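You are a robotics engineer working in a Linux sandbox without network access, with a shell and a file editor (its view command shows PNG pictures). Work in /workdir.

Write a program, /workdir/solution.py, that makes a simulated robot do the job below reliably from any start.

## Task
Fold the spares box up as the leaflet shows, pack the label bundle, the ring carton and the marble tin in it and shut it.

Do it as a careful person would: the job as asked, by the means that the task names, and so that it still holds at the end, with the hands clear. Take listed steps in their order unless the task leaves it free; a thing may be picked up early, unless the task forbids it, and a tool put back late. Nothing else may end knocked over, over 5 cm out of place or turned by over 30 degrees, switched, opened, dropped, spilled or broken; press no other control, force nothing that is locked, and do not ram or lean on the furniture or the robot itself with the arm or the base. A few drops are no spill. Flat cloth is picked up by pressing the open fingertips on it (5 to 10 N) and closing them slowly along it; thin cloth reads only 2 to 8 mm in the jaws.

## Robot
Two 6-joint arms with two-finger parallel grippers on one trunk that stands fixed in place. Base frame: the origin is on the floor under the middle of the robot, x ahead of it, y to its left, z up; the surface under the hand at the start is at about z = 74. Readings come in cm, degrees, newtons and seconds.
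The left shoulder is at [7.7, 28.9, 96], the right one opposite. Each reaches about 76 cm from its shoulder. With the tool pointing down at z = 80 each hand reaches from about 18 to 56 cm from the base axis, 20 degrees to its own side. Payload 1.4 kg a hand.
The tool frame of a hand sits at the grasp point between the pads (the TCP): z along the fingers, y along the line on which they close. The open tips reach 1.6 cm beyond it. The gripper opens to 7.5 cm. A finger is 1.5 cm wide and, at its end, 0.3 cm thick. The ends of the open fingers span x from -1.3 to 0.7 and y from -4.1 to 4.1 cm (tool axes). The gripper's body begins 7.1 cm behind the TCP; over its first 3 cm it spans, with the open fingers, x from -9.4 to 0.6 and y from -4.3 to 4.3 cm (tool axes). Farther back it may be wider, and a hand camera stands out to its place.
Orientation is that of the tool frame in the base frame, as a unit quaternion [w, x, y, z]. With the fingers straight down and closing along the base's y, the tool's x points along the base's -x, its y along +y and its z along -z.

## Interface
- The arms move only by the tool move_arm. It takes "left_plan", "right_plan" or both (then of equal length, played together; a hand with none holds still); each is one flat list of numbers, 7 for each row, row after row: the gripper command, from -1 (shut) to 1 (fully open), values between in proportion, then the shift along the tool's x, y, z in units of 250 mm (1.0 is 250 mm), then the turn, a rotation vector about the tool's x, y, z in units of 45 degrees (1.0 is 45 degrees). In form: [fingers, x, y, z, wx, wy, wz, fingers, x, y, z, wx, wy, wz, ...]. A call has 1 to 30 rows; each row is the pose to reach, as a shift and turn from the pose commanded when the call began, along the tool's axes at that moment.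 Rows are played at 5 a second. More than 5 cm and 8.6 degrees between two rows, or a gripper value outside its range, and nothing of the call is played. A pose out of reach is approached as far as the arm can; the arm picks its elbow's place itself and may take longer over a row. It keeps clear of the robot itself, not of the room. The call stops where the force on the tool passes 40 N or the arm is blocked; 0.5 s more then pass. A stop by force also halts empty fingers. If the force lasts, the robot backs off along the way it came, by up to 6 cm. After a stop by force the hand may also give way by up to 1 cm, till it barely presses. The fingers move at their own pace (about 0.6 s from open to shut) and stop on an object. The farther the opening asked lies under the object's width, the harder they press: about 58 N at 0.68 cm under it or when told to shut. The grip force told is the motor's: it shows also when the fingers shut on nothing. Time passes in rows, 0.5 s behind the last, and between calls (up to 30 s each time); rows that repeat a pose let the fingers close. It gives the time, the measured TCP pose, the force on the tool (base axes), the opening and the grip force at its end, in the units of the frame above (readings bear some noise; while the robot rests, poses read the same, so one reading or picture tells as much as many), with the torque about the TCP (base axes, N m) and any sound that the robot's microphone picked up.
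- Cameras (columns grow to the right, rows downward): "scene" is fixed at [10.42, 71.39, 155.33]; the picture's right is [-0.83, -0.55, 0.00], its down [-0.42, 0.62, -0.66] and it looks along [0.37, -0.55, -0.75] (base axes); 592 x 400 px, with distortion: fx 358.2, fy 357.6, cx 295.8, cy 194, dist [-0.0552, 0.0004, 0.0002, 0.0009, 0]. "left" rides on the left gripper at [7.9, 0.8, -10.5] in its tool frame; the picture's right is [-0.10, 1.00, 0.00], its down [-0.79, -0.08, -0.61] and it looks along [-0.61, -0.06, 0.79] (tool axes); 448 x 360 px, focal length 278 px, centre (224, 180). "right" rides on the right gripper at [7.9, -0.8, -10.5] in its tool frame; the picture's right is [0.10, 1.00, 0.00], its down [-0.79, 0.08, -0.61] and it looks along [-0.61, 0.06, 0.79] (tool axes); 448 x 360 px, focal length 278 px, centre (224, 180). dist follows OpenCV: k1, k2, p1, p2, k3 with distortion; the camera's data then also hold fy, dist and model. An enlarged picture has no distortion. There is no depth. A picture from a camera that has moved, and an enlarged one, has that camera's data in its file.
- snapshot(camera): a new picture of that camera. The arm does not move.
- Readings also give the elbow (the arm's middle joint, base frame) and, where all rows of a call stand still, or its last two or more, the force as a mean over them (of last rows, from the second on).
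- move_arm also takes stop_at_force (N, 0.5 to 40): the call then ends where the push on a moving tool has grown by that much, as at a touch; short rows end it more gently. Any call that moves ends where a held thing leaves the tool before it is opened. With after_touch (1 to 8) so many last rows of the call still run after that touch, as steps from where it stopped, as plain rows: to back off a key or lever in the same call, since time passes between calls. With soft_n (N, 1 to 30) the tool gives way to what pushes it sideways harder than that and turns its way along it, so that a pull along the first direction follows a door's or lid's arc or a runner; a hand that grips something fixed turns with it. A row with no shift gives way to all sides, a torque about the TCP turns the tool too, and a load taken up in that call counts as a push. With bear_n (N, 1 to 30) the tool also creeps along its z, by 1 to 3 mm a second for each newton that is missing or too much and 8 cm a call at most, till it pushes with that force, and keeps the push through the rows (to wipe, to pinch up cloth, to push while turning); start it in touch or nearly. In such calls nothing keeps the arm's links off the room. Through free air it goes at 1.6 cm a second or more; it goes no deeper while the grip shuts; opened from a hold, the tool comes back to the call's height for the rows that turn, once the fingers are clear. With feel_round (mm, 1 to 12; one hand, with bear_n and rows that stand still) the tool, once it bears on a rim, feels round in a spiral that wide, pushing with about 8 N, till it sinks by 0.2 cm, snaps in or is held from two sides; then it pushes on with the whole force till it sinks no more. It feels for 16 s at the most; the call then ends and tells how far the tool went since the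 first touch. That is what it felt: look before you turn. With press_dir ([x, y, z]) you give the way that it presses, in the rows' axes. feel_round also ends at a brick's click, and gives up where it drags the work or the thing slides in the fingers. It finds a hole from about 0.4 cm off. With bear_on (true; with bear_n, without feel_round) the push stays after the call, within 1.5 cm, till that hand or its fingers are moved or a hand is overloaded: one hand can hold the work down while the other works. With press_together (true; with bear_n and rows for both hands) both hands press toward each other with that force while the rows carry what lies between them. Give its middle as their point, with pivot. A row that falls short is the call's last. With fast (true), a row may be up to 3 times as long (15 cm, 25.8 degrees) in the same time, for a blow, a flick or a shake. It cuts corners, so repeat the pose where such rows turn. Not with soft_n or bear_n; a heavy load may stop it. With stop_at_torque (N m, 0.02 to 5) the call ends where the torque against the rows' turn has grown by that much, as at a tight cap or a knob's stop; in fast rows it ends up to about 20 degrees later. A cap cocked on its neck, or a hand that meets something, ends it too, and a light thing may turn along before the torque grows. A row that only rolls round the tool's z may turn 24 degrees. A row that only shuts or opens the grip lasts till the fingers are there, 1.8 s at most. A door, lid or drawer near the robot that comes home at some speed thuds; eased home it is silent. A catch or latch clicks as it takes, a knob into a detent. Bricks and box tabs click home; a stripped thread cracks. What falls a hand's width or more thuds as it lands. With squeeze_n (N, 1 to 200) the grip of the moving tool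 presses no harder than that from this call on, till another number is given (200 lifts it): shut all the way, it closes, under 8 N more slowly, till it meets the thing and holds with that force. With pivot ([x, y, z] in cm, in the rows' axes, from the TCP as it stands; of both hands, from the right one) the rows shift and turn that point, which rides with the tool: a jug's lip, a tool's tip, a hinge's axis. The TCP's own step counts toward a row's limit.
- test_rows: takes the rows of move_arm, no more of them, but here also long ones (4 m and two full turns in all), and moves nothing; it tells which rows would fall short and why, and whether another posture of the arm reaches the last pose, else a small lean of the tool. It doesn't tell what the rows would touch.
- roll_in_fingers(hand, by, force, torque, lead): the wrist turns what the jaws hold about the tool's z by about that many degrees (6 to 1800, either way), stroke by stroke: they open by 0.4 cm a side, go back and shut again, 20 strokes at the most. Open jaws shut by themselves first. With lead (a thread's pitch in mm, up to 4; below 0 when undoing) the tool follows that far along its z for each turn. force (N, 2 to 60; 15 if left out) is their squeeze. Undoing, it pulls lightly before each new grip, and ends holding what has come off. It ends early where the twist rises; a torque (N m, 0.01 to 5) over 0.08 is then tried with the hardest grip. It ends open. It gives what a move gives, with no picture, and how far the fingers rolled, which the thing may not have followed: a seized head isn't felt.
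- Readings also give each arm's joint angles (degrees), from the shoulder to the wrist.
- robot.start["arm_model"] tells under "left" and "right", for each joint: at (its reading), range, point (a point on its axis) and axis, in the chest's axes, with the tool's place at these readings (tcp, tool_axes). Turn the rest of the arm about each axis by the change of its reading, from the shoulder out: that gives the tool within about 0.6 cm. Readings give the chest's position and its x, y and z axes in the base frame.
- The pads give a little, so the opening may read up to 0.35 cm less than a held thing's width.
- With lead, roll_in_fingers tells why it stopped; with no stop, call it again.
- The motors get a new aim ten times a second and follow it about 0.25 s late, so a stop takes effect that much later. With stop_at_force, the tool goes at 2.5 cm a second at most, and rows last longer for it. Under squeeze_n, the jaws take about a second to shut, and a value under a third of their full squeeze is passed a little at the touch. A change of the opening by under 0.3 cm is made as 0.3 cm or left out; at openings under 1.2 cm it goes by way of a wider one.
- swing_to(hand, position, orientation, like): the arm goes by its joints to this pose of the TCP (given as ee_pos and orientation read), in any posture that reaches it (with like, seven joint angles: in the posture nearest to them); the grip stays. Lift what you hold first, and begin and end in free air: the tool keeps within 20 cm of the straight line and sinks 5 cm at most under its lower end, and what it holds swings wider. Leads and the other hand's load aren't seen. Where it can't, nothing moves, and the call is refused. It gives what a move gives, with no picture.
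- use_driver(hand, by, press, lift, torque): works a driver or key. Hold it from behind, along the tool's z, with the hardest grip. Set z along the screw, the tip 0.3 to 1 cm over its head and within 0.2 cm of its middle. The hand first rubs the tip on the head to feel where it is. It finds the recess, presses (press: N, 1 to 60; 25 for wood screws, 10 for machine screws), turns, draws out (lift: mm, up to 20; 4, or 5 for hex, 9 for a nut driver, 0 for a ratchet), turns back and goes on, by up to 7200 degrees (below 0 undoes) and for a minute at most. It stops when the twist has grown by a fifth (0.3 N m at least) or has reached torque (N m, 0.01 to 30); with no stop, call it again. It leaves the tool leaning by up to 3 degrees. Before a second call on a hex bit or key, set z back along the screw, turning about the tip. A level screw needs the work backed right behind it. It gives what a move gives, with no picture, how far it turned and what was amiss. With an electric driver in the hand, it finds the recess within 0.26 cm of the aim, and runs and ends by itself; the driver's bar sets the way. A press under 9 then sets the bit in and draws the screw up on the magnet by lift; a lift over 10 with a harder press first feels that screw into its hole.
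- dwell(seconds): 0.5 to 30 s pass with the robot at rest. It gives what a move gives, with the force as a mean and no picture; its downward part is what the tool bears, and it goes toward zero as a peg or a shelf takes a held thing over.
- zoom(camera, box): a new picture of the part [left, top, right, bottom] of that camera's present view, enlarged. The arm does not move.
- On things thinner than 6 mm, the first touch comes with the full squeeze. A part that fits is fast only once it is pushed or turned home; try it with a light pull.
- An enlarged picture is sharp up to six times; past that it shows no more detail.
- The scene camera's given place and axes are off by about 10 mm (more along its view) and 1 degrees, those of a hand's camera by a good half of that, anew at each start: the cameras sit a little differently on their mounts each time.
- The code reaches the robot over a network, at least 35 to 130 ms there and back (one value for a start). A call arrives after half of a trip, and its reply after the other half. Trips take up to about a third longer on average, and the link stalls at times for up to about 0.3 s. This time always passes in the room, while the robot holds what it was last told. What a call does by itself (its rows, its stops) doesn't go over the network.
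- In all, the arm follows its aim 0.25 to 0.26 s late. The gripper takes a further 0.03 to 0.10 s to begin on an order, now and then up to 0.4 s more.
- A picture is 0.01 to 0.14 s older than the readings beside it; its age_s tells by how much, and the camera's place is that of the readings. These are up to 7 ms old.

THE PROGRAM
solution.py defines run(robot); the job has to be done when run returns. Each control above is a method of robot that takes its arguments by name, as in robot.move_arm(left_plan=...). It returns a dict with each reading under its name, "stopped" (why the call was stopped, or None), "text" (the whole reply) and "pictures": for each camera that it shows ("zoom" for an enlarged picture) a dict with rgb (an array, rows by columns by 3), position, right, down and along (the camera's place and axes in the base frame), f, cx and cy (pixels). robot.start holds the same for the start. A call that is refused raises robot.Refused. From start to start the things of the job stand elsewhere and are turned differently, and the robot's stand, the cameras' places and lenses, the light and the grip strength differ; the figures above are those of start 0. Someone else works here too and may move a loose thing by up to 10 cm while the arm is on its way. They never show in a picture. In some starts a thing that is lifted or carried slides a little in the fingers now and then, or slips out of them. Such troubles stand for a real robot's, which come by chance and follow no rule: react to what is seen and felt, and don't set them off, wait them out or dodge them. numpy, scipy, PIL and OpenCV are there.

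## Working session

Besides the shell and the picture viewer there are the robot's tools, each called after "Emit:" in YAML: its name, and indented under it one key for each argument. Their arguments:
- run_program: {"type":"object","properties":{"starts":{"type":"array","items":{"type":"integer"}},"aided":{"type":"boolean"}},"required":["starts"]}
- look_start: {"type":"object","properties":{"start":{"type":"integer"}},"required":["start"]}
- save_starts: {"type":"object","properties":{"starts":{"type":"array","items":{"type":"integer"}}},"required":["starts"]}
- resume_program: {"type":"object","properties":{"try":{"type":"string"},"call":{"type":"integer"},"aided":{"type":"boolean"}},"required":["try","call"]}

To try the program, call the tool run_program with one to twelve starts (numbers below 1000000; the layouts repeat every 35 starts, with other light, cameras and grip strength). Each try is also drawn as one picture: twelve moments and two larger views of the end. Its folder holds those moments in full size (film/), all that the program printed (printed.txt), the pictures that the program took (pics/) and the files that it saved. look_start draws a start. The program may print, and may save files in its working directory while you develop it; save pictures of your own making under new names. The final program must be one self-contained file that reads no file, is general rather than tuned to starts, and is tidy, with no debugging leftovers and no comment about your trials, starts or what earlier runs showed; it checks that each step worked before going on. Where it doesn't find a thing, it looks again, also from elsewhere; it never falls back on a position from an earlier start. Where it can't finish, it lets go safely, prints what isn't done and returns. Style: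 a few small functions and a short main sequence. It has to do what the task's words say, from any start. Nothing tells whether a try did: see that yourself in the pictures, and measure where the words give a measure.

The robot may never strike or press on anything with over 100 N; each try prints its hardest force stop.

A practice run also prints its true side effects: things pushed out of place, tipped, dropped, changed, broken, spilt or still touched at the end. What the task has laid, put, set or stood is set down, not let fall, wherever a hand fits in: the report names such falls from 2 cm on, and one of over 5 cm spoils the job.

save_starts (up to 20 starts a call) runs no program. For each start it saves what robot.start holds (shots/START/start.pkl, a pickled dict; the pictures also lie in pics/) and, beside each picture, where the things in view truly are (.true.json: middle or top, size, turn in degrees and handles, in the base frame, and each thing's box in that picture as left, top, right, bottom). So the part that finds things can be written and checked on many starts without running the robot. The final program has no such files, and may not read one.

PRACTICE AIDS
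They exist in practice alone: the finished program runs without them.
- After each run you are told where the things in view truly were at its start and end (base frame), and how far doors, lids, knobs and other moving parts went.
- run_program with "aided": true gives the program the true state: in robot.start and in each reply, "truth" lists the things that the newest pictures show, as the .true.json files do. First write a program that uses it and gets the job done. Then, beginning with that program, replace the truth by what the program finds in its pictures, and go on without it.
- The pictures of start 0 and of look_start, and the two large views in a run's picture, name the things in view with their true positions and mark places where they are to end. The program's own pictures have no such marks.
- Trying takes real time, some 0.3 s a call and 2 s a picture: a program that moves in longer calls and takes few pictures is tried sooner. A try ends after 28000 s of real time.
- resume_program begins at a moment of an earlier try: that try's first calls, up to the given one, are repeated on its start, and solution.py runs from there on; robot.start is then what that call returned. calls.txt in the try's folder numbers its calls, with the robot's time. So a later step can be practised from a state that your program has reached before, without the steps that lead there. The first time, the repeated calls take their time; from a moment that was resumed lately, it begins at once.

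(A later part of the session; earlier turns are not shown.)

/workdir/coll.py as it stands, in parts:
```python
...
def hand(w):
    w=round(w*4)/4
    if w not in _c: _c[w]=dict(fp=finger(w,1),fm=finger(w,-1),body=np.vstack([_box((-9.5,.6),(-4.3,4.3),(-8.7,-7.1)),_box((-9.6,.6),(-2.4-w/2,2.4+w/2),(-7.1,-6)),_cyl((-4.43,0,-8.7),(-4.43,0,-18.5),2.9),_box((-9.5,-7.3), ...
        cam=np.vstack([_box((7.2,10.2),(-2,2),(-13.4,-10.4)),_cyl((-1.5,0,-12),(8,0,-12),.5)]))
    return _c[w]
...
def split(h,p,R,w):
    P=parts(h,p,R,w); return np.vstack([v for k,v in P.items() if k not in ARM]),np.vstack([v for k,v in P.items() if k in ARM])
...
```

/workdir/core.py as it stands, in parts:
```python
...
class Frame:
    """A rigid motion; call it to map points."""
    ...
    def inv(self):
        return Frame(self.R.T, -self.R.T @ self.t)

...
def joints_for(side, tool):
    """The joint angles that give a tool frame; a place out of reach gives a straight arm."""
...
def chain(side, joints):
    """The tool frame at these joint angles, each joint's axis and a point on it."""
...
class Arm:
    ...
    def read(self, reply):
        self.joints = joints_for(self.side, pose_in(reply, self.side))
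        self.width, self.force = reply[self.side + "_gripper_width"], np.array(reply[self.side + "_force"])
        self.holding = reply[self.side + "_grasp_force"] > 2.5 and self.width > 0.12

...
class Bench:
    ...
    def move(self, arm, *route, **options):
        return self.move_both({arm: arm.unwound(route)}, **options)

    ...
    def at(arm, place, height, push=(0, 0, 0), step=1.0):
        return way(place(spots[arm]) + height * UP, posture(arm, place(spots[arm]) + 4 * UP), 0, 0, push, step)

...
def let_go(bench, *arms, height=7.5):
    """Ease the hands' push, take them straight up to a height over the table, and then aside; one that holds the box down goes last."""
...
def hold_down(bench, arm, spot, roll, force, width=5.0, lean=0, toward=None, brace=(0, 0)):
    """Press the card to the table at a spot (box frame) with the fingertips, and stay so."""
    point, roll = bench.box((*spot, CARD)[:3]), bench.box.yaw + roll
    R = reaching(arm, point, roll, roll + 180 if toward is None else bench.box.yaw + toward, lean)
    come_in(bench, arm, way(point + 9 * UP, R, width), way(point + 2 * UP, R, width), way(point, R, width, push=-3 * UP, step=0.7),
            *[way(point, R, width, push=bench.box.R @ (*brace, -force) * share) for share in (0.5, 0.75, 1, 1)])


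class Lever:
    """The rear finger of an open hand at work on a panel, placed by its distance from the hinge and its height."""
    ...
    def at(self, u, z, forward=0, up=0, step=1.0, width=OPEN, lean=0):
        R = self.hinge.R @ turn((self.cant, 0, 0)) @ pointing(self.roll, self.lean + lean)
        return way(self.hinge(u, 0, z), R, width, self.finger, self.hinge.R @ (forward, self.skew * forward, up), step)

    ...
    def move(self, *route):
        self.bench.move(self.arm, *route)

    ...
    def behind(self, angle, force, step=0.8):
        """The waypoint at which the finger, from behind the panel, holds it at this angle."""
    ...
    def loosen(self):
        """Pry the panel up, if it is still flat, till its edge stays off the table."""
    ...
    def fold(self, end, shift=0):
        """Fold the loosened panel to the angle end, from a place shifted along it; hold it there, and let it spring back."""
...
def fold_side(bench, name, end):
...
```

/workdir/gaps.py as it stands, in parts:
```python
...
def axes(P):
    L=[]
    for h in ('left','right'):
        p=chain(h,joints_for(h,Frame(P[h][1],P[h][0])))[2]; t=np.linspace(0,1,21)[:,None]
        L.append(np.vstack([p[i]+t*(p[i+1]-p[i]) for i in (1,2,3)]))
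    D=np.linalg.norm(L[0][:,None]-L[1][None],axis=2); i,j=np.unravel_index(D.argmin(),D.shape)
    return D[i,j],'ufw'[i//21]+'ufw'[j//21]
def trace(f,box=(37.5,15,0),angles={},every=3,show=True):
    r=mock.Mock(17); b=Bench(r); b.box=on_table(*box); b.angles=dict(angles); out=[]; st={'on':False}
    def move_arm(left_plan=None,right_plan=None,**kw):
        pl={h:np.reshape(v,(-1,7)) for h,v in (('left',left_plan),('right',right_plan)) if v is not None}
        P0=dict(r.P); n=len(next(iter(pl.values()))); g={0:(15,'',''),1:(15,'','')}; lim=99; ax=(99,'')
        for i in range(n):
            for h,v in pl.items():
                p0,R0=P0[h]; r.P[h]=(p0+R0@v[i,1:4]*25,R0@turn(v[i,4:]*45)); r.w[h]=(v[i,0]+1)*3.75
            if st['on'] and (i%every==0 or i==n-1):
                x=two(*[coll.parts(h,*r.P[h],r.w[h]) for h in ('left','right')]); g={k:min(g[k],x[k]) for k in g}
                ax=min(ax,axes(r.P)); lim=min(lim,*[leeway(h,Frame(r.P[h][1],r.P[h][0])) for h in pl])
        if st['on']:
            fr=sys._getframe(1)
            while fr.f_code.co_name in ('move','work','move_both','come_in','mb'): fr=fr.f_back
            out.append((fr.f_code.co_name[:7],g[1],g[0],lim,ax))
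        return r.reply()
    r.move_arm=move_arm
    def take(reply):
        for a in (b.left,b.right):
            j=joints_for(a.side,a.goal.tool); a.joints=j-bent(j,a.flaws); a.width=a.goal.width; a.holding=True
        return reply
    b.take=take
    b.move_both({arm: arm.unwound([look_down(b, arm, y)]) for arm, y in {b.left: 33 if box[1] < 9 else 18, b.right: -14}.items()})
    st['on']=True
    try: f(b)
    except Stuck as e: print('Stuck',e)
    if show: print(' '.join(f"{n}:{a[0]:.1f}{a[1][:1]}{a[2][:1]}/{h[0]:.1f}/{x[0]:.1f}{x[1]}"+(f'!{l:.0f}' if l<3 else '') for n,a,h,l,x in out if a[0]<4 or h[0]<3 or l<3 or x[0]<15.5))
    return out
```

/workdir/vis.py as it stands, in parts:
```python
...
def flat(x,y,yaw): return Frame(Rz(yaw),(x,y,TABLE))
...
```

```bash
cd /workdir; cp -r parts tmp/parts_126; s(){ echo "== $1"; sed -n "/CK $2/,\$p" runs/126_start$1/log.txt | cut -c1-${4:-140} | sed -n "$3p"; }; s 13 set_up 1,16; s 10 set_up 1,22; s 9 set_up 1,40 | tail -22
```

```text
== 13
CK set_up 84
86 come_in l 6.3,2.1,0.5 e-0.7,0.1,0.3 F1,3,22 w0.0 
87 come_in r -10.7,-2.7,3.5 e1.3,-0.3,-0.3 F0,0,1 w5.0 
88 meet_edge r -10.9,-2.9,0.7 e2.0,-0.5,0.2 F-1,-1,9 w7.5 
89 meet_edge r -9.2,-2.8,0.9 e1.1,-0.4,0.2 F-4,-4,4 w7.5 
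90 meet_edge r -6.3,-2.2,1.2 e2.9,0.3,0.7 F-4,-5,4 w7.5 
91 pry r 0.6,-0.4,5.2 e6.6,2.1,2.7 F-0,1,-2 w7.5 
92 pry r -0.3,-2.3,4.8 e-0.1,0.2,-0.2 F-3,-5,0 w7.5 
93 withdraw r -10.8,-2.5,2.8 e2.1,-0.1,-0.3 F2,4,-1 w7.5 
94 meet_edge r -10.7,-2.8,0.7 e-0.0,-0.3,0.2 F-1,-2,7 w7.5 [36.5,13.6 0] 
95 meet_edge r -8.7,-2.5,1.1 e1.6,-0.1,0.3 F-6,-5,5 w7.5 
96 meet_edge r -5.6,-2.1,1.2 e3.0,0.4,0.7 F-5,-2,3 w7.5 
97 pry r 1.4,-0.4,5.2 e6.8,2.1,2.8 F-1,1,-1 w7.5 
98 pry r 0.8,-2.5,4.8 e0.1,0.0,-0.2 F-4,-6,0 w7.5 
99 withdraw r -10.7,-2.7,2.8 e0.7,-0.3,-0.3 F3,4,-1 w7.5 
100 meet_edge r -10.1,-3.0,0.6 e-0.4,-0.5,0.1 F-1,-1,9 w7.5 
== 10
CK set_up 120
122 come_in l 6.3,1.9,0.0 e-0.7,-0.1,-0.2 F3,3,20 w0.0 
123 come_in r -12.3,-2.9,3.4 e-0.3,-0.5,-0.4 F-0,-1,1 w5.0 
124 meet_edge r -12.7,-3.0,0.6 e0.2,-0.5,0.1 F-1,-1,10 w7.5 
125 meet_edge r -11.6,-2.8,0.7 e0.6,-0.3,0.1 F-6,-5,3 w7.5 
126 meet_edge r -11.4,-2.8,0.6 e0.2,-0.4,0.3 F-10,-6,7 w7.5 
127 pry r -11.1,-2.8,1.8 e0.1,-0.3,-0.4 F-10,-2,-4 w7.5 [36.8,14.5 1] ls=10
128 pry r -6.3,-1.9,3.9 e4.2,0.5,0.7 F2,1,-2 w7.5 [37.2,14.4 2] ls=0
129 pry r -7.2,-2.6,4.8 e0.0,-0.1,-0.3 F-3,-5,0 w7.5 [37.1,14.4 2] 
130 withdraw r -13.1,-2.8,2.5 e-0.2,-0.3,-0.5 F1,4,-1 w7.5 
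131 meet_edge r -12.1,-3.0,0.6 e-0.1,-0.5,0.1 F0,0,8 w7.5 
132 meet_edge r -11.1,-2.7,0.7 e0.5,-0.3,0.1 F-7,-4,4 w7.5 
133 meet_edge r -11.0,-1.7,0.7 e0.1,0.7,0.3 F-10,-4,6 w7.5 
134 pry r -3.7,-1.1,4.8 e7.0,1.3,2.6 F1,1,-1 w7.5 [37.2,14.3 3] 
135 pry r -4.6,-2.4,4.9 e-0.1,0.0,-0.1 F-3,-5,1 w7.5 
136 withdraw r -12.9,-2.7,2.8 e-0.2,-0.2,-0.4 F2,5,-0 w7.5 [37.1,14.3 3] 
137 meet_edge r -12.4,-2.9,0.6 e-0.2,-0.4,0.0 F-0,-1,7 w7.5 
138 meet_edge r -11.1,-2.6,0.7 e0.8,-0.1,0.1 F-7,-5,3 w7.5 
139 meet_edge r -11.0,-1.8,0.7 e0.1,0.7,0.4 F-11,-5,4 w7.5 
140 pry r -4.1,-0.8,4.7 e6.6,1.6,2.5 F-0,2,-2 w7.5 [37.2,14.3 3] 
141 pry r -5.0,-2.6,4.9 e-0.1,-0.2,-0.1 F-3,-5,0 w7.5 [37.1,14.3 3] 
142 withdraw r -12.7,-2.9,2.6 e-0.2,-0.4,-0.5 F1,5,-1 w7.5 
130 meet_edge r -13.1,-3.2,-0.1 e-0.3,-0.7,-0.6 F0,-0,4 w7.5 
131 meet_edge r -11.4,-2.5,-0.1 e1.2,-0.0,-0.1 F-5,-3,1 w7.5 
132 meet_edge r -11.2,-2.6,-0.2 e0.2,-0.2,0.2 F-13,-6,5 w7.5 
133 pry r -10.9,-2.5,0.8 e0.1,-0.0,-0.5 F-11,0,-4 w7.5 ls=10
134 pry r -10.6,-2.7,1.6 e-0.3,-0.3,-0.7 F-10,0,-3 w7.5 [39.3,15.9 2] ls=18
135 pry r -6.4,-2.3,4.7 e3.2,0.1,1.4 F-5,-2,1 w7.5 ls=86
136 pry r -8.1,-2.5,4.3 e-0.8,-0.0,-0.8 F-5,-5,-2 w7.5 ls=68
137 withdraw r -13.0,-2.7,2.5 e-0.0,-0.2,-0.3 F2,6,-1 w7.5 ls=42
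138 meet_edge r -12.2,-3.0,-0.1 e-0.4,-0.5,-0.6 F-2,1,5 w7.5 
139 meet_edge r -8.9,-2.1,0.2 e2.7,0.4,0.3 F-4,-4,1 w7.5 ls=47
140 meet_edge r -6.1,-1.8,-0.1 e2.8,0.7,0.3 F-7,-4,2 w7.5 ls=75
STUCK the arms would meet ['ched as far as the arm can: row 14 (row 14: the arm would meet the other arm; short by 0.3 cm and 0.0 degrees)']
model gap (np.float64(0.19127212512183478), 'fore', 'wrist') l 38.6,20.5,68.7 j-0.9,61.8,92.6,45.5,-17.3,-75.4 r 40.7,15.6,82.5 j58.1,60.8,5
142 recover l 7.1,3.0,1.0 e0.9,-1.7,-0.9 F6,-4,10 w0.0 r -3.3,-4.7,4.9 e2.2,1.5,2.5 F-3,6,-2 w7.5 [41.1,15.3 15 T14] ls=68 rs=14 bw=4 ld=2
143 recover l 4.8,3.3,5.1 e-2.3,0.4,-6.9 F3,2,-1 w0.0 r -0.5,-5.2,16.3 e2.8,-0.5,4.3 F-2,-1,-2 w7.5 [41.0,15.7 27 T42] ls=44 rs=20
146 let_go l 5.1,13.4,11.9 e-0.1,0.1,-0.1 F4,2,-0 w0.0 r -0.9,-16.8,16.1 e-0.1,-0.2,-0.1 F3,2,-0 w7.5 [45.1,18.5 33] bw=0 ld=-0 rs=11 rlw=1 
NOTE broken off
150 let_go l 0.1,17.8,16.9 e0.1,-0.0,-0.0 F0,0,-0 w0.0 r -0.5,-17.1,16.3 e-0.3,-0.4,-0.5 F4,3,1 w0.0 
NOTE broken off
154 let_go l -0.3,17.9,17.0 e-0.2,0.0,0.0 F-2,-0,-1 w0.0 r 0.1,-17.1,16.8 e-0.0,-0.4,-0.1 F3,3,1 w0.0 
NOTE broken off
run:5 steps:156 fold_sides:1586 crease:1547 achieve:1534 Stuck('the box was lost from sight')
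```

```bash
cd /workdir; s(){ echo "== $1"; sed -n "/CK $2/,\$p" runs/126_start$1/log.txt | cut -c1-${4:-140} | sed -n "$3p"; }; s 7 fold_front 1,300 190 | grep -n -B9 -A14 -m1 "blocked" | cut -d- -f2- ; grep -m2 -A1 "would meet the oth" runs/126_start7/log.txt | cut -c1-220; grep -B3 -m1 "out of reach" runs/126_start7/log.txt | cut -c1-250
```

```text
STUCK the arms would meet ['ched as far as the arm can: row 22 (row 22: the arm would meet the other arm; short by 0.9 cm and 1.0 degrees)']
model gap (np.float64(2.996704578327063), 'fore', 'wrist') l 49.5,24.4,88.1 j-1.7,51.4,53.8,84.8,0.4,-90.6 r 32.3,23.3,84.7 j68.1,66.5,35.2,61.2,-0.5,-100.7
STUCK the arms would meet ['oached as far as the arm can: row 1 (row 1: the arm would meet the other arm; short by 0.6 cm and 1.0 degrees)']
model gap (np.float64(2.204533028563068), 'fore', 'wrist') l 49.2,25.5,88.5 j-0.5,51.3,53.2,86.1,0.9,-88.4 r 33.1,22.2,87.4 j66.9,56.7,49.3,52.9,-0.4,-100.8
  find marbl 20.6,-23.8,-97.5 true 20.9,-23.7,75.0,-169.0,0.0
  target 23.6,-23.8
  find marbl 19.3,-23.8,45.0 true 20.9,-23.7,75.0,-169.0,0.0
STUCK a pose was out of reach ["hed as far as the arm can: row 1 (row 1: the arm would meet the robot's body; short by 0.3 cm and 0.0 degrees)"]
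```

```bash
cd /workdir; cat > pries.py <<'X'
import sys,glob,re
for f in sorted(glob.glob('/workdir/runs/%s/log.txt'%sys.argv[1])):
    out=[]; cur=None
    for l in open(f):
        w=l.split()
        if l.startswith('CK'): out.append('|')
        if len(w)<5 or not w[0].isdigit(): continue
        if w[1]=='meet_edge' and (cur is None or cur[1]): cur=[w[2]+('%+.1f'%(float(w[4][1:].split(',')[2])) if 0 else ''),[],float(w[3].split(',')[2])]; out.append(cur)
        if w[1]=='pry' and cur is not None:
            m=re.search(r'\b(ls|rs|llw|rlw|lf)=(-?\d+)',l); cur[1].append(m.group(2) if m else '.')
        if w[1]=='arch_rim' and cur is not None and not cur[1]: m=re.findall(r'\b(?:wt|iw|fw)=-?\d+',l); cur[1].append('arch:'+','.join(m))
        if w[1]=='survey': cur=None
    print(f.split('/')[3][4:],*[o if o=='|' else '%s%.1f(%s)'%(o[0],o[2],' '.join(o[1])) for o in out])
X
python3 pries.py '126_*' | cut -c1-330
```

```text
start1 | r0.5(8 16 10 .) r0.5(27 38 80 66) l0.2(10 22 36) | | r0.1(arch:wt=28) | l0.3(12 21 12 .) l0.3(28 39 55) | | |
start10 | r0.6(10 0 .) r0.6(. .) r0.6(. .) r0.6(11 0 .) r0.6(. .) r0.6(. .) r0.6(11 0 .) r0.5(. .) r0.6(. .) r0.6(9 0 .) r0.5(. .) r0.6(. .) r0.6(11 0 .) r0.6(. .) r0.6(. .)
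start11 | r-0.0(11 23 40) l0.2(12 20 39) | | r0.3(arch:iw=15,wt=53) | l0.5(. .) l0.4(. .) l0.5(. .) l0.2(12 25 41) | | |
start12 | r0.8(10 18 9 .) r0.8(27 40 80 66) l0.2(10 21 39) | | r0.3(arch:wt=28,iw=-1) | l0.2(12 25 42) | | |
start13 | r0.7(. .) r0.7(. .) r0.6(. .) r0.7(. .) r0.7(. .) r0.7(. .) r0.7(. .) r0.7(. .) r0.7(. .) r0.7(. .) r0.7(. .) r0.7(. .) r0.7(. .) r0.7(. .) r0.7(. .)
start14 | r-0.4(6 14 34) l0.3(11 21 36) |
start15 | r-0.1(10 18 80 64) r-0.1(52 54 81 73) r-0.1(47 49 83 74) l0.3(11 23 43) | | r0.3(arch:wt=27) | l0.3(11 23 10 .) l0.3(25 35 53) | | |
start3 | r0.5(9 19 8 .) r0.5(23 33 82 68) l0.2(10 23 5 .) | | r0.2(arch:fw=1) r0.2(arch:iw=14,wt=47,fw=16) | l0.5(. .) l0.3(12 25 12 .) l0.3(28 42 74 36) | | |
start5 | r-0.3(12 19 48) l0.1(13 23 40) | | r0.1(arch:iw=15,wt=67) | l0.5(. .) l0.5(. .) l0.5(. .) l0.2(11 22 41) | | |
start7 | r0.7(9) r0.7(10 16 40) l0.3(13 19 36) | | r0.2(arch:iw=15,wt=60) |
start8 | r0.0(14 20 48) l0.2(11 22 42) | | r0.2(arch:wt=25) | l0.5(. .) l0.5(. .) l0.3(10 22 44) |
start9 | r-0.1(10 18 86 68) r-0.1()
```

```bash
cd /workdir; grep -n -B12 -A7 -m1 "STUCK the arms" runs/126_start7/log.txt | cut -c1-125 | cut -d- -f2- | grep -v "^model\|STUCK the"; grep -B2 -A1 "blocked" runs/126_start7/log.txt | cut -c1-125; echo; sed -n '/CK fold_front/,/CK fold_lid/p' runs/126_start5/log.txt | grep -B3 -A5 "meet_edge" | cut -c1-110 | sed -n '1,8p;/survey/p' ; sed -n '/CK fold_front/,/CK fold_lid/p' runs/126_start5/log.txt | grep -A3 -B1 "survey m" | tail -22 | cut -c1-110 | grep -v "^--"
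```

```text
288 let_go l -6.5,23.1,10.9 e0.4,0.1,-0.1 F-3,1,-1 w2.9 r 0.5,-16.4,10.7 e0.0,-0.3,-0.3 F2,0,-1 w0.0 [37.2,5.4 -2] llw=92
291 survey m681 37.2,5.2,-1.0 w-=92(+3)
292 come_in r -2.4,-7.9,2.6 e-0.4,-0.3,-0.2 F-1,-1,3 w4.0 
293 come_in l 10.5,22.1,-0.1 e-0.5,0.1,-0.4 F-1,-0,20 w0.0 
294 grip r -2.1,-7.4,2.7 e-0.1,0.1,-0.1 F-1,-2,0 w0.9 
295 loosen_wi r 0.0,-7.4,6.9 e0.1,0.1,-0.1 F2,2,-1 w0.9 [38.3,5.2 -1 T21] rlw=21
296 let_go l 6.0,22.2,11.9 e-0.3,0.1,-0.1 F4,-1,0 w0.0 [38.5,5.2 -2 T21] rlw=20
297 loosen_wi r -2.0,-7.6,2.9 e-0.0,-0.0,0.1 F2,2,-2 w0.9 [37.5,5.0 -2 T1] rlw=18
298 release r -2.0,-7.6,2.8 e0.1,-0.0,-0.0 F2,2,-1 w3.4 [37.5,5.0 -2] wt=88
299 let_go r -1.7,-17.5,9.7 e0.1,-0.2,0.1 F1,2,-0 w3.4 
302 survey m602 37.6,5.0,-1.0 w+=18(+8)
303 fold_lid_ l 10.9,19.6,13.0 e-0.3,-0.1,-0.2 F-7,0,-1 w3.0 
306 recover l 12.0,23.5,13.4 e1.1,0.5,-1.4 F-6,-1,-1 w3.0 r -4.5,11.8,11.1 e-0.0,0.7,1.9 F2,5,-0 w0.0 
307 release l 12.4,23.9,12.6 e0.3,0.4,-0.9 F-6,-1,-1 w7.5 
308 recover l 12.4,24.2,11.7 e0.1,0.3,-0.8 F-5,-1,-1 w7.5 r -4.4,12.7,14.0 e0.1,0.8,2.0 F-0,1,-2 w0.0 
311 let_go l 5.7,24.0,11.8 e0.0,0.0,-0.2 F4,-0,-0 w7.5 r -3.6,-16.7,13.9 e0.2,0.1,-0.1 F2,3,-0 w0.0 
97 meet_edge r -11.2,-2.9,0.7 e0.2,-0.5,0.3 F-9,-1,9 w7.5 
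98 pry r -10.8,-2.9,1.9 e0.1,-0.4,-0.4 F-11,-3,-2 w7.5 ls=9
STUCK stopped in row 6 (right hand): the arm was blocked; the commanded pose is now the measured one []
100 recover l 6.6,1.2,11.7 e-0.2,-0.3,-0.3 F-1,0,-2 w0.0 r -7.9,-2.6,10.5 e-0.5,-0.9,-1.5 F0,1,-1 w7.5 [38.0,14.2 -2] ls=0

297 fold_lid_ l -3.2,29.5,13.0 e-0.2,0.0,-0.2 F-2,-2,0 w3.0 
299 come_in r -3.6,19.2,-0.2 e-0.6,-0.3,-0.5 F-0,-5,19 w0.0 [38.6,5.9 0] 
300 come_in l -3.6,29.0,3.7 e-0.6,0.2,-0.1 F-0,0,1 w5.0 
301 meet_edge l -3.2,29.6,0.5 e-0.2,-0.1,-0.0 F1,-1,8 w7.5 
302 meet_edge l -3.1,28.5,0.6 e-0.1,-0.6,0.1 F2,4,3 w7.5 
303 meet_edge l -3.0,28.1,0.5 e-0.0,-0.4,0.3 F1,8,10 w7.5 
304 pry l -4.0,23.7,2.4 e-1.0,-4.2,0.6 F1,1,-2 w7.5 
305 pry l -3.2,24.5,4.9 e-0.2,-0.1,-0.1 F-0,1,-2 w7.5 [38.6,6.0 0] 
300 come_in l -3.6,29.0,3.7 e-0.6,0.2,-0.1 F-0,0,1 w5.0 
NOTE broken off
323 survey m634 38.2,5.7,1.0 flap=0(-4)
324 slide l -0.5,24.1,-0.1 e-0.5,0.1,-0.1 F1,0,8 w0.0 r -0.6,-0.6,-0.1 e-0.6,-0.6,-0.1 F-2,-3,8 w0.0 
325 slide l -0.8,21.0,-0.0 e-0.2,-0.3,0.1 F3,4,6 w0.0 r -1.6,-3.5,-0.0 e-0.6,-0.8,0.1 F3,6,6 w0.0 [37.7,3.7 -1
326 slide l -0.9,21.1,8.1 e-0.1,0.1,0.2 F0,1,-1 w0.0 r -1.6,-3.5,8.0 e-0.0,-0.0,0.1 F3,4,-1 w0.0 
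327 let_go l -0.7,23.8,9.2 e-0.4,0.1,-0.2 F1,1,-1 w0.0 r -0.5,-17.2,9.3 e0.0,-0.2,-0.1 F3,2,0 w0.0 
330 survey m670 37.1,3.2,-1.0
331 fold_lid_ l -3.4,29.4,13.1 e-0.4,0.0,-0.2 F-3,-1,-0 w3.0 
333 come_in r -3.8,19.1,-0.3 e-0.8,-0.4,-0.5 F-2,-7,20 w0.0 [37.8,4.2 -1] 
334 come_in l -3.5,28.9,3.6 e-0.5,-0.0,-0.3 F-0,1,1 w5.0 
348 let_go l -3.6,28.1,11.1 e-0.4,0.1,0.1 F0,-0,-3 w6.5 r -2.6,-16.4,10.8 e0.1,-0.1,-0.2 F2,1,-1 w0.0 lf=53
351 survey m552 37.3,3.6,-1.0 flap=53(-5)
352 raise_lid l -0.5,34.1,6.4 e-0.5,0.2,-0.5 F-4,-2,1 w3.2 
353 come_in r 2.3,-1.7,-0.1 e-0.7,-0.7,-0.4 F-0,-3,22 w0.0 
354 raise_lid l -0.3,29.4,1.8 e-0.3,-0.0,-0.0 F-1,1,2 w3.2 
362 let_go r 3.0,-16.5,9.5 e0.1,-0.2,-0.1 F3,1,1 w0.0 ld=0
365 survey m453 37.5,4.0,-1.0 back=32(-34) lid=0(+44) flap=53(-9)
CK fold_lid 365
```

```bash
cd /workdir; cat coll.py | head -40; cat > t39.py <<'X'
from gaps import *
import re,glob
def segs(h,j):
    T,ax,p=chain(h,np.array(j)); t=np.linspace(0,1,21)[:,None]; p=np.vstack([p[:5],T(0,0,-8)+T.R@(-4.43,0,0)])
    return np.vstack([p[i]+t*(p[i+1]-p[i]) for i in (1,2,3,4)])
seen=set()
for f in sorted(glob.glob('runs/12[16]_*/log.txt')):
    L=open(f).read().split('\n')
    for a,l in zip(L,L[1:]):
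        if l.startswith('model gap') and 'row 1:' not in a and f not in seen:
            seen.add(f)
            js=[list(map(float,x.split(','))) for x in re.findall(r' j([-\d.,]+)',l)]
            A,B=segs('left',js[0]),segs('right',js[1]); D=np.linalg.norm(A[:,None]-B[None],axis=2)
            M=D.reshape(4,21,4,21).min((1,3)); o=np.argsort(M.ravel())[:3]
            print(f[5:-8],re.search(r'short by [\d.]+',a).group(0) if 'short by' in a else '',*['%s%s %.1f'%('ufwh'[k//4],'ufwh'[k%4],M.flat[k]) for k in o])
X
python3 t39.py
```

```text
import numpy as np
from kin import *
from scipy.spatial import cKDTree
def _box(x,y,z,d=0.7):
    g=[np.linspace(a,b,max(2,int((b-a)/d)+2)) for a,b in (x,y,z)]
    return np.stack(np.meshgrid(*g),-1).reshape(-1,3)
def _cyl(a,b,r,d=0.8):
    a,b=np.array(a,float),np.array(b,float); z=(b-a)/np.linalg.norm(b-a); x=np.cross(z,[0.3,0.5,0.81]); x/=np.linalg.norm(x); y=np.cross(z,x)
    t=np.linspace(0,2*np.pi,int(6.3*r/d)+3,endpoint=False); s=np.linspace(0,1,int(np.linalg.norm(b-a)/d)+2)
    return (a+s[:,None,None]*(b-a)+r*(np.cos(t)[None,:,None]*x+np.sin(t)[None,:,None]*y)).reshape(-1,3)
H=[0,1,2.5,4.5,6,7,7.6]; XB=[-.7,-1.9,-3.2,-5,-7,-9.6,-9.6]; TH=[.25,.42,.7,1.5,2.1,2.4,2.4]
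def finger(w,s):
    P=[]
    for h in np.linspace(0,7.6,20):
        xs=np.linspace(np.interp(h,H,XB),0.6,int((0.6-np.interp(h,H,XB))/0.5)+2)
        for y in (0,np.interp(h,H,TH)): P+=[(x,s*(w/2+y),1.6-h) for x in xs]
    return np.array(P)
_c={}
def hand(w):
    w=round(w*4)/4
    if w not in _c: _c[w]=dict(fp=finger(w,1),fm=finger(w,-1),body=np.vstack([_box((-9.5,.6),(-4.3,4.3),(-8.7,-7.1)),_box((-9.6,.6),(-2.4-w/2,2.4+w/2),(-7.1,-6)),_cyl((-4.43,0,-8.7),(-4.43,0,-18.5),2.9),_box((-9.5,-7.3),(-1.7,1.7),(-11,-8.7))]),
        cam=np.vstack([_box((7.2,10.2),(-2,2),(-13.4,-10.4)),_cyl((-1.5,0,-12),(8,0,-12),.5)]))
    return _c[w]
def parts(h,p,R,w):
    out={k:v@R.T+p for k,v in hand(w).items()}
    q=ik(h,p,R)
    if q is not None:
        _,_,ax,pt=fk(h,q); n=-np.cross(ax[1],(pt[4]-pt[3])/L3)
        out['wrist']=np.vstack([_cyl(pt[4]+2*n,pt[4]+8*n,3.1),_cyl(pt[3]-3.5*ax[1],pt[3]+3.5*ax[1],3.3),_cyl(pt[3],pt[4]+5*n,3.2),_cyl(pt[3],pt[3]+3*n,3.2)])
        out['fore']=_cyl(pt[2]+[0,0,2],pt[3],4.4,1.5)
    return out
ARM=('wrist','fore'); PAD=2.0
def dist(A,B,arm=False):
    best=(99,)
    for k,a in A.items():
        t=cKDTree(a)
        for l,b in B.items():
            if arm and not (k in ARM or l in ARM): continue
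            d=t.query(b,distance_upper_bound=best[0]+PAD+.1)[0].min()-PAD*(k in ARM or l in ARM)
            if d<best[0]: best=(d,k,l)
121_start11 short by 1.9 uw 11.9 uf 12.3 uh 12.4
121_start13 short by 1.0 uw 12.3 uh 12.3 uf 13.8
121_start14 short by 0.8 uw 12.4 uh 12.8 uf 13.0
121_start3 short by 1.1 uw 11.7 uh 12.1 uf 12.3
121_start5 short by 1.3 uw 12.2 uh 12.6 uf 12.7
121_start7 short by 1.8 uw 11.6 uh 11.7 uf 12.6
121_start8 short by 0.4 uw 13.0 uf 13.4 uh 13.5
121_start9 short by 0.6 uw 13.0 uf 13.2 uh 13.6
126_start7 short by 0.9 uw 11.7 uf 11.9 uh 12.6
126_start9 short by 0.3 fh 13.6 fw 14.9 wh 15.4
```

```bash
cd /workdir; python3 - <<'X'
s=open('gaps.py').read()
s=s.replace("""p=chain(h,joints_for(h,Frame(P[h][1],P[h][0])))[2]; t=np.linspace(0,1,21)[:,None]
        L.append(np.vstack([p[i]+t*(p[i+1]-p[i]) for i in (1,2,3)]))""","""T,_,p=chain(h,joints_for(h,Frame(P[h][1],P[h][0]))); t=np.linspace(0,1,21)[:,None]; p=np.vstack([p[:5],T(-4.43,0,-10)])
        L.append(np.vstack([p[i]+t*(p[i+1]-p[i]) for i in (1,2,3,4)]))""")
s=s.replace("return D[i,j],'ufw'[i//21]+'ufw'[j//21]","return D[i,j],'ufwh'[i//21]+'ufwh'[j//21]")
s=s.replace("D=np.linalg.norm(L[0][:,None]-L[1][None],axis=2); i,j","D=np.linalg.norm(L[0][:,None]-L[1][None],axis=2); D[63:,63:]+=6; D[42:63,63:]+=2; D[63:,42:63]+=2; i,j")
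s=s.replace("x[0]<15.5))","x[0]<16))")
s+='''
def brief(f,box,angles={},every=3):
    o=trace(f,box,angles,every,False)
    a=min(o,key=lambda r:r[1]); h=min(o,key=lambda r:r[2]); x=min(o,key=lambda r:r[4])
    return f"arm {a[1][0]:.1f}{a[0][:4]} hand {h[2][0]:.1f}{h[0][:4]} axis {x[4][0]:.1f}{x[4][1]}{x[0][:4]} lim {min(r[3] for r in o):.0f}"
def walls(b,arm,extra=()):
    """gap of a hand (goal pose) to the tray's walls"""
    T=b.box.inv@arm.goal.tool; P=np.vstack([v@T.R.T+T.t for v in coll.hand(arm.goal.width).values()])
    B=[((-10.3,-8,0),(-10,7.7,5.5)),((10,-8,0),(10.3,7.7,5.5)),((-10.3,-8,0),(10.3,-7.1,5.6)),((-10.3,7.4,0),(-4.2,8.2,5.5)),((4.2,7.4,0),(10.3,8.2,5.5)),*extra]
    return min(np.linalg.norm(np.maximum(np.maximum(np.array(a)-P,P-np.array(c)),0),axis=1).min() for a,c in B)
'''
open('gaps.py','w').write(s)
X
cat > t40.py <<'X'
from gaps import *
def near(hold,along,shift=0):
    def f(b):
        hold_down(b,b.right,*hold); Lever(b,b.left,('side',-1),along,5.3,90,5.3,10.5).loosen().fold(159,shift); let_go(b,b.left,b.right)
    return f
for hold,along in ((((6,-2),270,18,0,30,75,(-6,0)),2),(((6,-2),270,18,0,30,100,(-6,0)),2),(((5,-3),250,18,0,25,90,(-6,0)),2),(((6,0),270,18,0,30,100,(-6,0)),0)):
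    for T in ((37.5,14.6,1),(39.5,17,-3)): print(hold,along,T,brief(near(hold,along),T))
for s in (1,): 
    for T in ((37.5,14.6,1),(36.5,17,4),(38.5,12,-3)): print('far',brief(lambda b:fold_side(b,('side',1),155),T))
X
cat > t41.py <<'X'
from gaps import *
W=[((-9.9,13.7,0),(-9.3,27.2,4.6))]
def far(hold):
    def f(b):
        lever=Lever(b,b.left,('wing',1),-19.7,4.45,90,4.5,9); b.move(b.left,lever.at(-3,13,step=3,width=3))
        hold_down(b,b.right,*hold); far.gap=walls(b,b.right,W); lever.loosen().fold(174); let_go(b,b.left,b.right,height=11)
    return f
for hold in (((-4,17.5),350,16,0,15,65,(3,1)),((-4,15.5),350,16,0,12,65,(3,1)),((-3,15.5),270,16,0,30,85,(3,1)),((-3,16),290,16,0,30,75,(3,1)),((-2,15.5),270,16,0,35,80,(3,1)),((-2,15.5),250,16,0,32,70,(3,1))):
    for T in ((37.2,3,0),(37.6,5.4,-2)): print(hold,T[1],brief(far(hold),T,{('wing',1):18}),'wall %.1f'%far.gap)
X
(python3 t40.py > tmp/a.txt & python3 t41.py > tmp/b.txt; wait); cat tmp/a.txt tmp/b.txt
```

```text
((6, -2), 270, 18, 0, 30, 75, (-6, 0)) 2 (37.5, 14.6, 1) arm -1.9pry hand 0.1pry axis 10.1hfpry lim 30
((6, -2), 270, 18, 0, 30, 75, (-6, 0)) 2 (39.5, 17, -3) arm -2.0pry hand 0.1meet axis 9.9hfpry lim 19
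((6, -2), 270, 18, 0, 30, 100, (-6, 0)) 2 (37.5, 14.6, 1) arm -1.3pry hand 0.3pry axis 13.2hfpry lim 10
((6, -2), 270, 18, 0, 30, 100, (-6, 0)) 2 (39.5, 17, -3) arm -0.1pry hand 1.8pry axis 15.3hfpry lim 21
((5, -3), 250, 18, 0, 25, 90, (-6, 0)) 2 (37.5, 14.6, 1) arm -1.8pry hand 1.0pry axis 11.8hfpry lim 19
((5, -3), 250, 18, 0, 25, 90, (-6, 0)) 2 (39.5, 17, -3) arm -1.5pry hand 1.6pry axis 13.5hfpry lim 24
((6, 0), 270, 18, 0, 30, 100, (-6, 0)) 0 (37.5, 14.6, 1) arm -1.6pry hand 0.6pry axis 12.0hfpry lim 22
((6, 0), 270, 18, 0, 30, 100, (-6, 0)) 0 (39.5, 17, -3) arm -1.2pry hand 0.8pry axis 14.0hfpry lim 24
far arm 4.6pry hand 7.3pry axis 22.4uwlet_ lim 11
far arm 4.4pry hand 7.3pry axis 20.9uwlet_ lim 15
far arm 4.9hold hand 7.5pry axis 22.2ufmeet lim 6
((-4, 17.5), 350, 16, 0, 15, 65, (3, 1)) 3 arm 3.2let_ hand 2.1let_ axis 13.9ufhold lim 7 wall 0.0
((-4, 17.5), 350, 16, 0, 15, 65, (3, 1)) 5.4 arm 2.9let_ hand 1.2let_ axis 12.9uwhold lim 4 wall 0.0
((-4, 15.5), 350, 16, 0, 12, 65, (3, 1)) 3 arm 3.7let_ hand 1.6let_ axis 15.5fflet_ lim 7 wall 0.0
((-4, 15.5), 350, 16, 0, 12, 65, (3, 1)) 5.4 arm 3.3let_ hand 0.7let_ axis 14.5ufhold lim 4 wall 0.0
((-3, 15.5), 270, 16, 0, 30, 85, (3, 1)) 3 arm 1.4let_ hand 3.2let_ axis 18.0fwlet_ lim 7 wall 3.1
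((-3, 15.5), 270, 16, 0, 30, 85, (3, 1)) 5.4 arm 0.8let_ hand 2.2let_ axis 17.0fwlet_ lim 4 wall 3.1
((-3, 16), 290, 16, 0, 30, 75, (3, 1)) 3 arm 3.9let_ hand 6.4let_ axis 18.3fwlet_ lim 7 wall 2.1
((-3, 16), 290, 16, 0, 30, 75, (3, 1)) 5.4 arm 3.2let_ hand 5.5let_ axis 16.5uwhold lim 4 wall 2.1
((-2, 15.5), 270, 16, 0, 35, 80, (3, 1)) 3 arm 2.1fold hand 3.2let_ axis 18.7fhlet_ lim 7 wall 2.3
((-2, 15.5), 270, 16, 0, 35, 80, (3, 1)) 5.4 arm 1.6let_ hand 2.1let_ axis 18.6fhlet_ lim 4 wall 2.3
((-2, 15.5), 250, 16, 0, 32, 70, (3, 1)) 3 arm 1.9let_ hand 1.9let_ axis 18.4fwlet_ lim 7 wall 0.9
((-2, 15.5), 250, 16, 0, 32, 70, (3, 1)) 5.4 arm 1.3let_ hand 1.4let_ axis 17.5fwlet_ lim 4 wall 0.9
```

```bash
cd /workdir; python3 pries.py '1[12][14]_*' | cut -c1-110 | grep -v "^start[0-9]* | *$" | cut -d'|' -f1,2 | awk 'length>18' | head -20; cat > t40.py <<'X'
from gaps import *
import itertools
def near(hold,along,roll):
    def f(b):
        hold_down(b,b.right,*hold); L=Lever(b,b.left,('side',-1),along,5.3,roll,5.3,11.5)
        L.move(L.at(-4.5,7,step=9)); L.move(L.at(-5.3,0,11.5,-3,9)); L.move(L.at(-4.0,3.5,11,-2,9)); L.move(L.behind(100,7,9)); L.move(L.behind(159,7,9))
    return f
R=[]
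C=list(itertools.product((6,8.5),(-6,-3),(235,270),(95,115),(30,),(3,4.5),(90,)))
for x,y,roll,tw,lean,along,r in C[int(sys.argv[1])::2]:
    o=trace(near(((x,y),roll,18,0,lean,tw,(-6,0)),along,r),(38,14.6,1),{},30,False)[-4:]
    a,h,ax,lim=min(r[1][0] for r in o),min(r[2][0] for r in o),min(r[4][0] for r in o),min(r[3] for r in o)
    R.append((min(a+1,h,ax-13.5,lim/3),(x,y,roll,tw,lean,along),'%.1f %.1f %.1f %.0f'%(a,h,ax,lim)))
for r in sorted(R)[::-1][:6]: print(*r[1:])
X
(python3 t40.py 0 > tmp/a.txt & python3 t40.py 1 > tmp/b.txt; wait); cat tmp/a.txt tmp/b.txt
```

```text
start0 | r-0.2(10 24 53 24) l0.2(7 22 38 13) 
start1 | r0.5(10 24 11 . .) l0.2(8 22 37 13) 
start10 | r0.5(8 0 . .) r0.5(10 0 . .) r0.5(9 0 . .) r0.4(10 0 . .) r0.4(9 0 . .) r0.4(11 24 13 . .) l0.2(14 2
start12 | r0.8(9 0 . .) r0.8(12 0 . .) r0.7(12 0 . .) r0.7(11 1 . .) r0.6(12 29 45 19) l0.2(12 26 38 14) 
start17 | r0.5(11 19 43 17) l0.3(12 24 39 16) 
start2 | r-0.4(11 27 48 22) l0.2(12 24 41 15) 
start0 | r-0.2(12 20 49) l0.1(5 17 34) 
start11 | r0.8(. .) r0.8(. .) r0.8(. .) r0.9(. .) r0.9(. .) r0.9(. .)
start14 | r0.6(. .) r0.6(. .) r0.6(. .) r0.7(. .) r0.6(. .) r0.6(. .)
start2 | r-0.3(11 17 63) l0.3(12 22 39) 
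start4 | r-0.1(13 20 41) l0.3(12 21 37) 
start5 | l0.2(12 20 39) 
start6 | r-0.2(12 23 42) l0.3(10 22 38) 
start9 | l0.2(12 23 37) 
(8.5, -6, 235, 115, 30, 3) 7.6 12.2 22.2 32
(6, -6, 235, 115, 30, 3) 6.6 11.4 21.3 32
(8.5, -6, 270, 115, 30, 3) 6.3 8.9 21.0 32
(8.5, -3, 235, 115, 30, 3) 5.7 10.6 20.3 32
(6, -6, 270, 115, 30, 3) 4.9 6.9 19.7 32
(6, -3, 235, 115, 30, 3) 4.7 9.7 19.3 32
(8.5, -6, 235, 115, 30, 4.5) 8.9 13.0 23.5 30
(6, -6, 235, 115, 30, 4.5) 7.9 12.1 22.5 30
(8.5, -6, 270, 115, 30, 4.5) 7.5 9.9 22.3 30
(8.5, -3, 235, 115, 30, 4.5) 6.8 11.4 21.6 30
(6, -6, 270, 115, 30, 4.5) 6.1 7.9 20.9 30
(6, -3, 235, 115, 30, 4.5) 5.7 10.5 20.5 30
```

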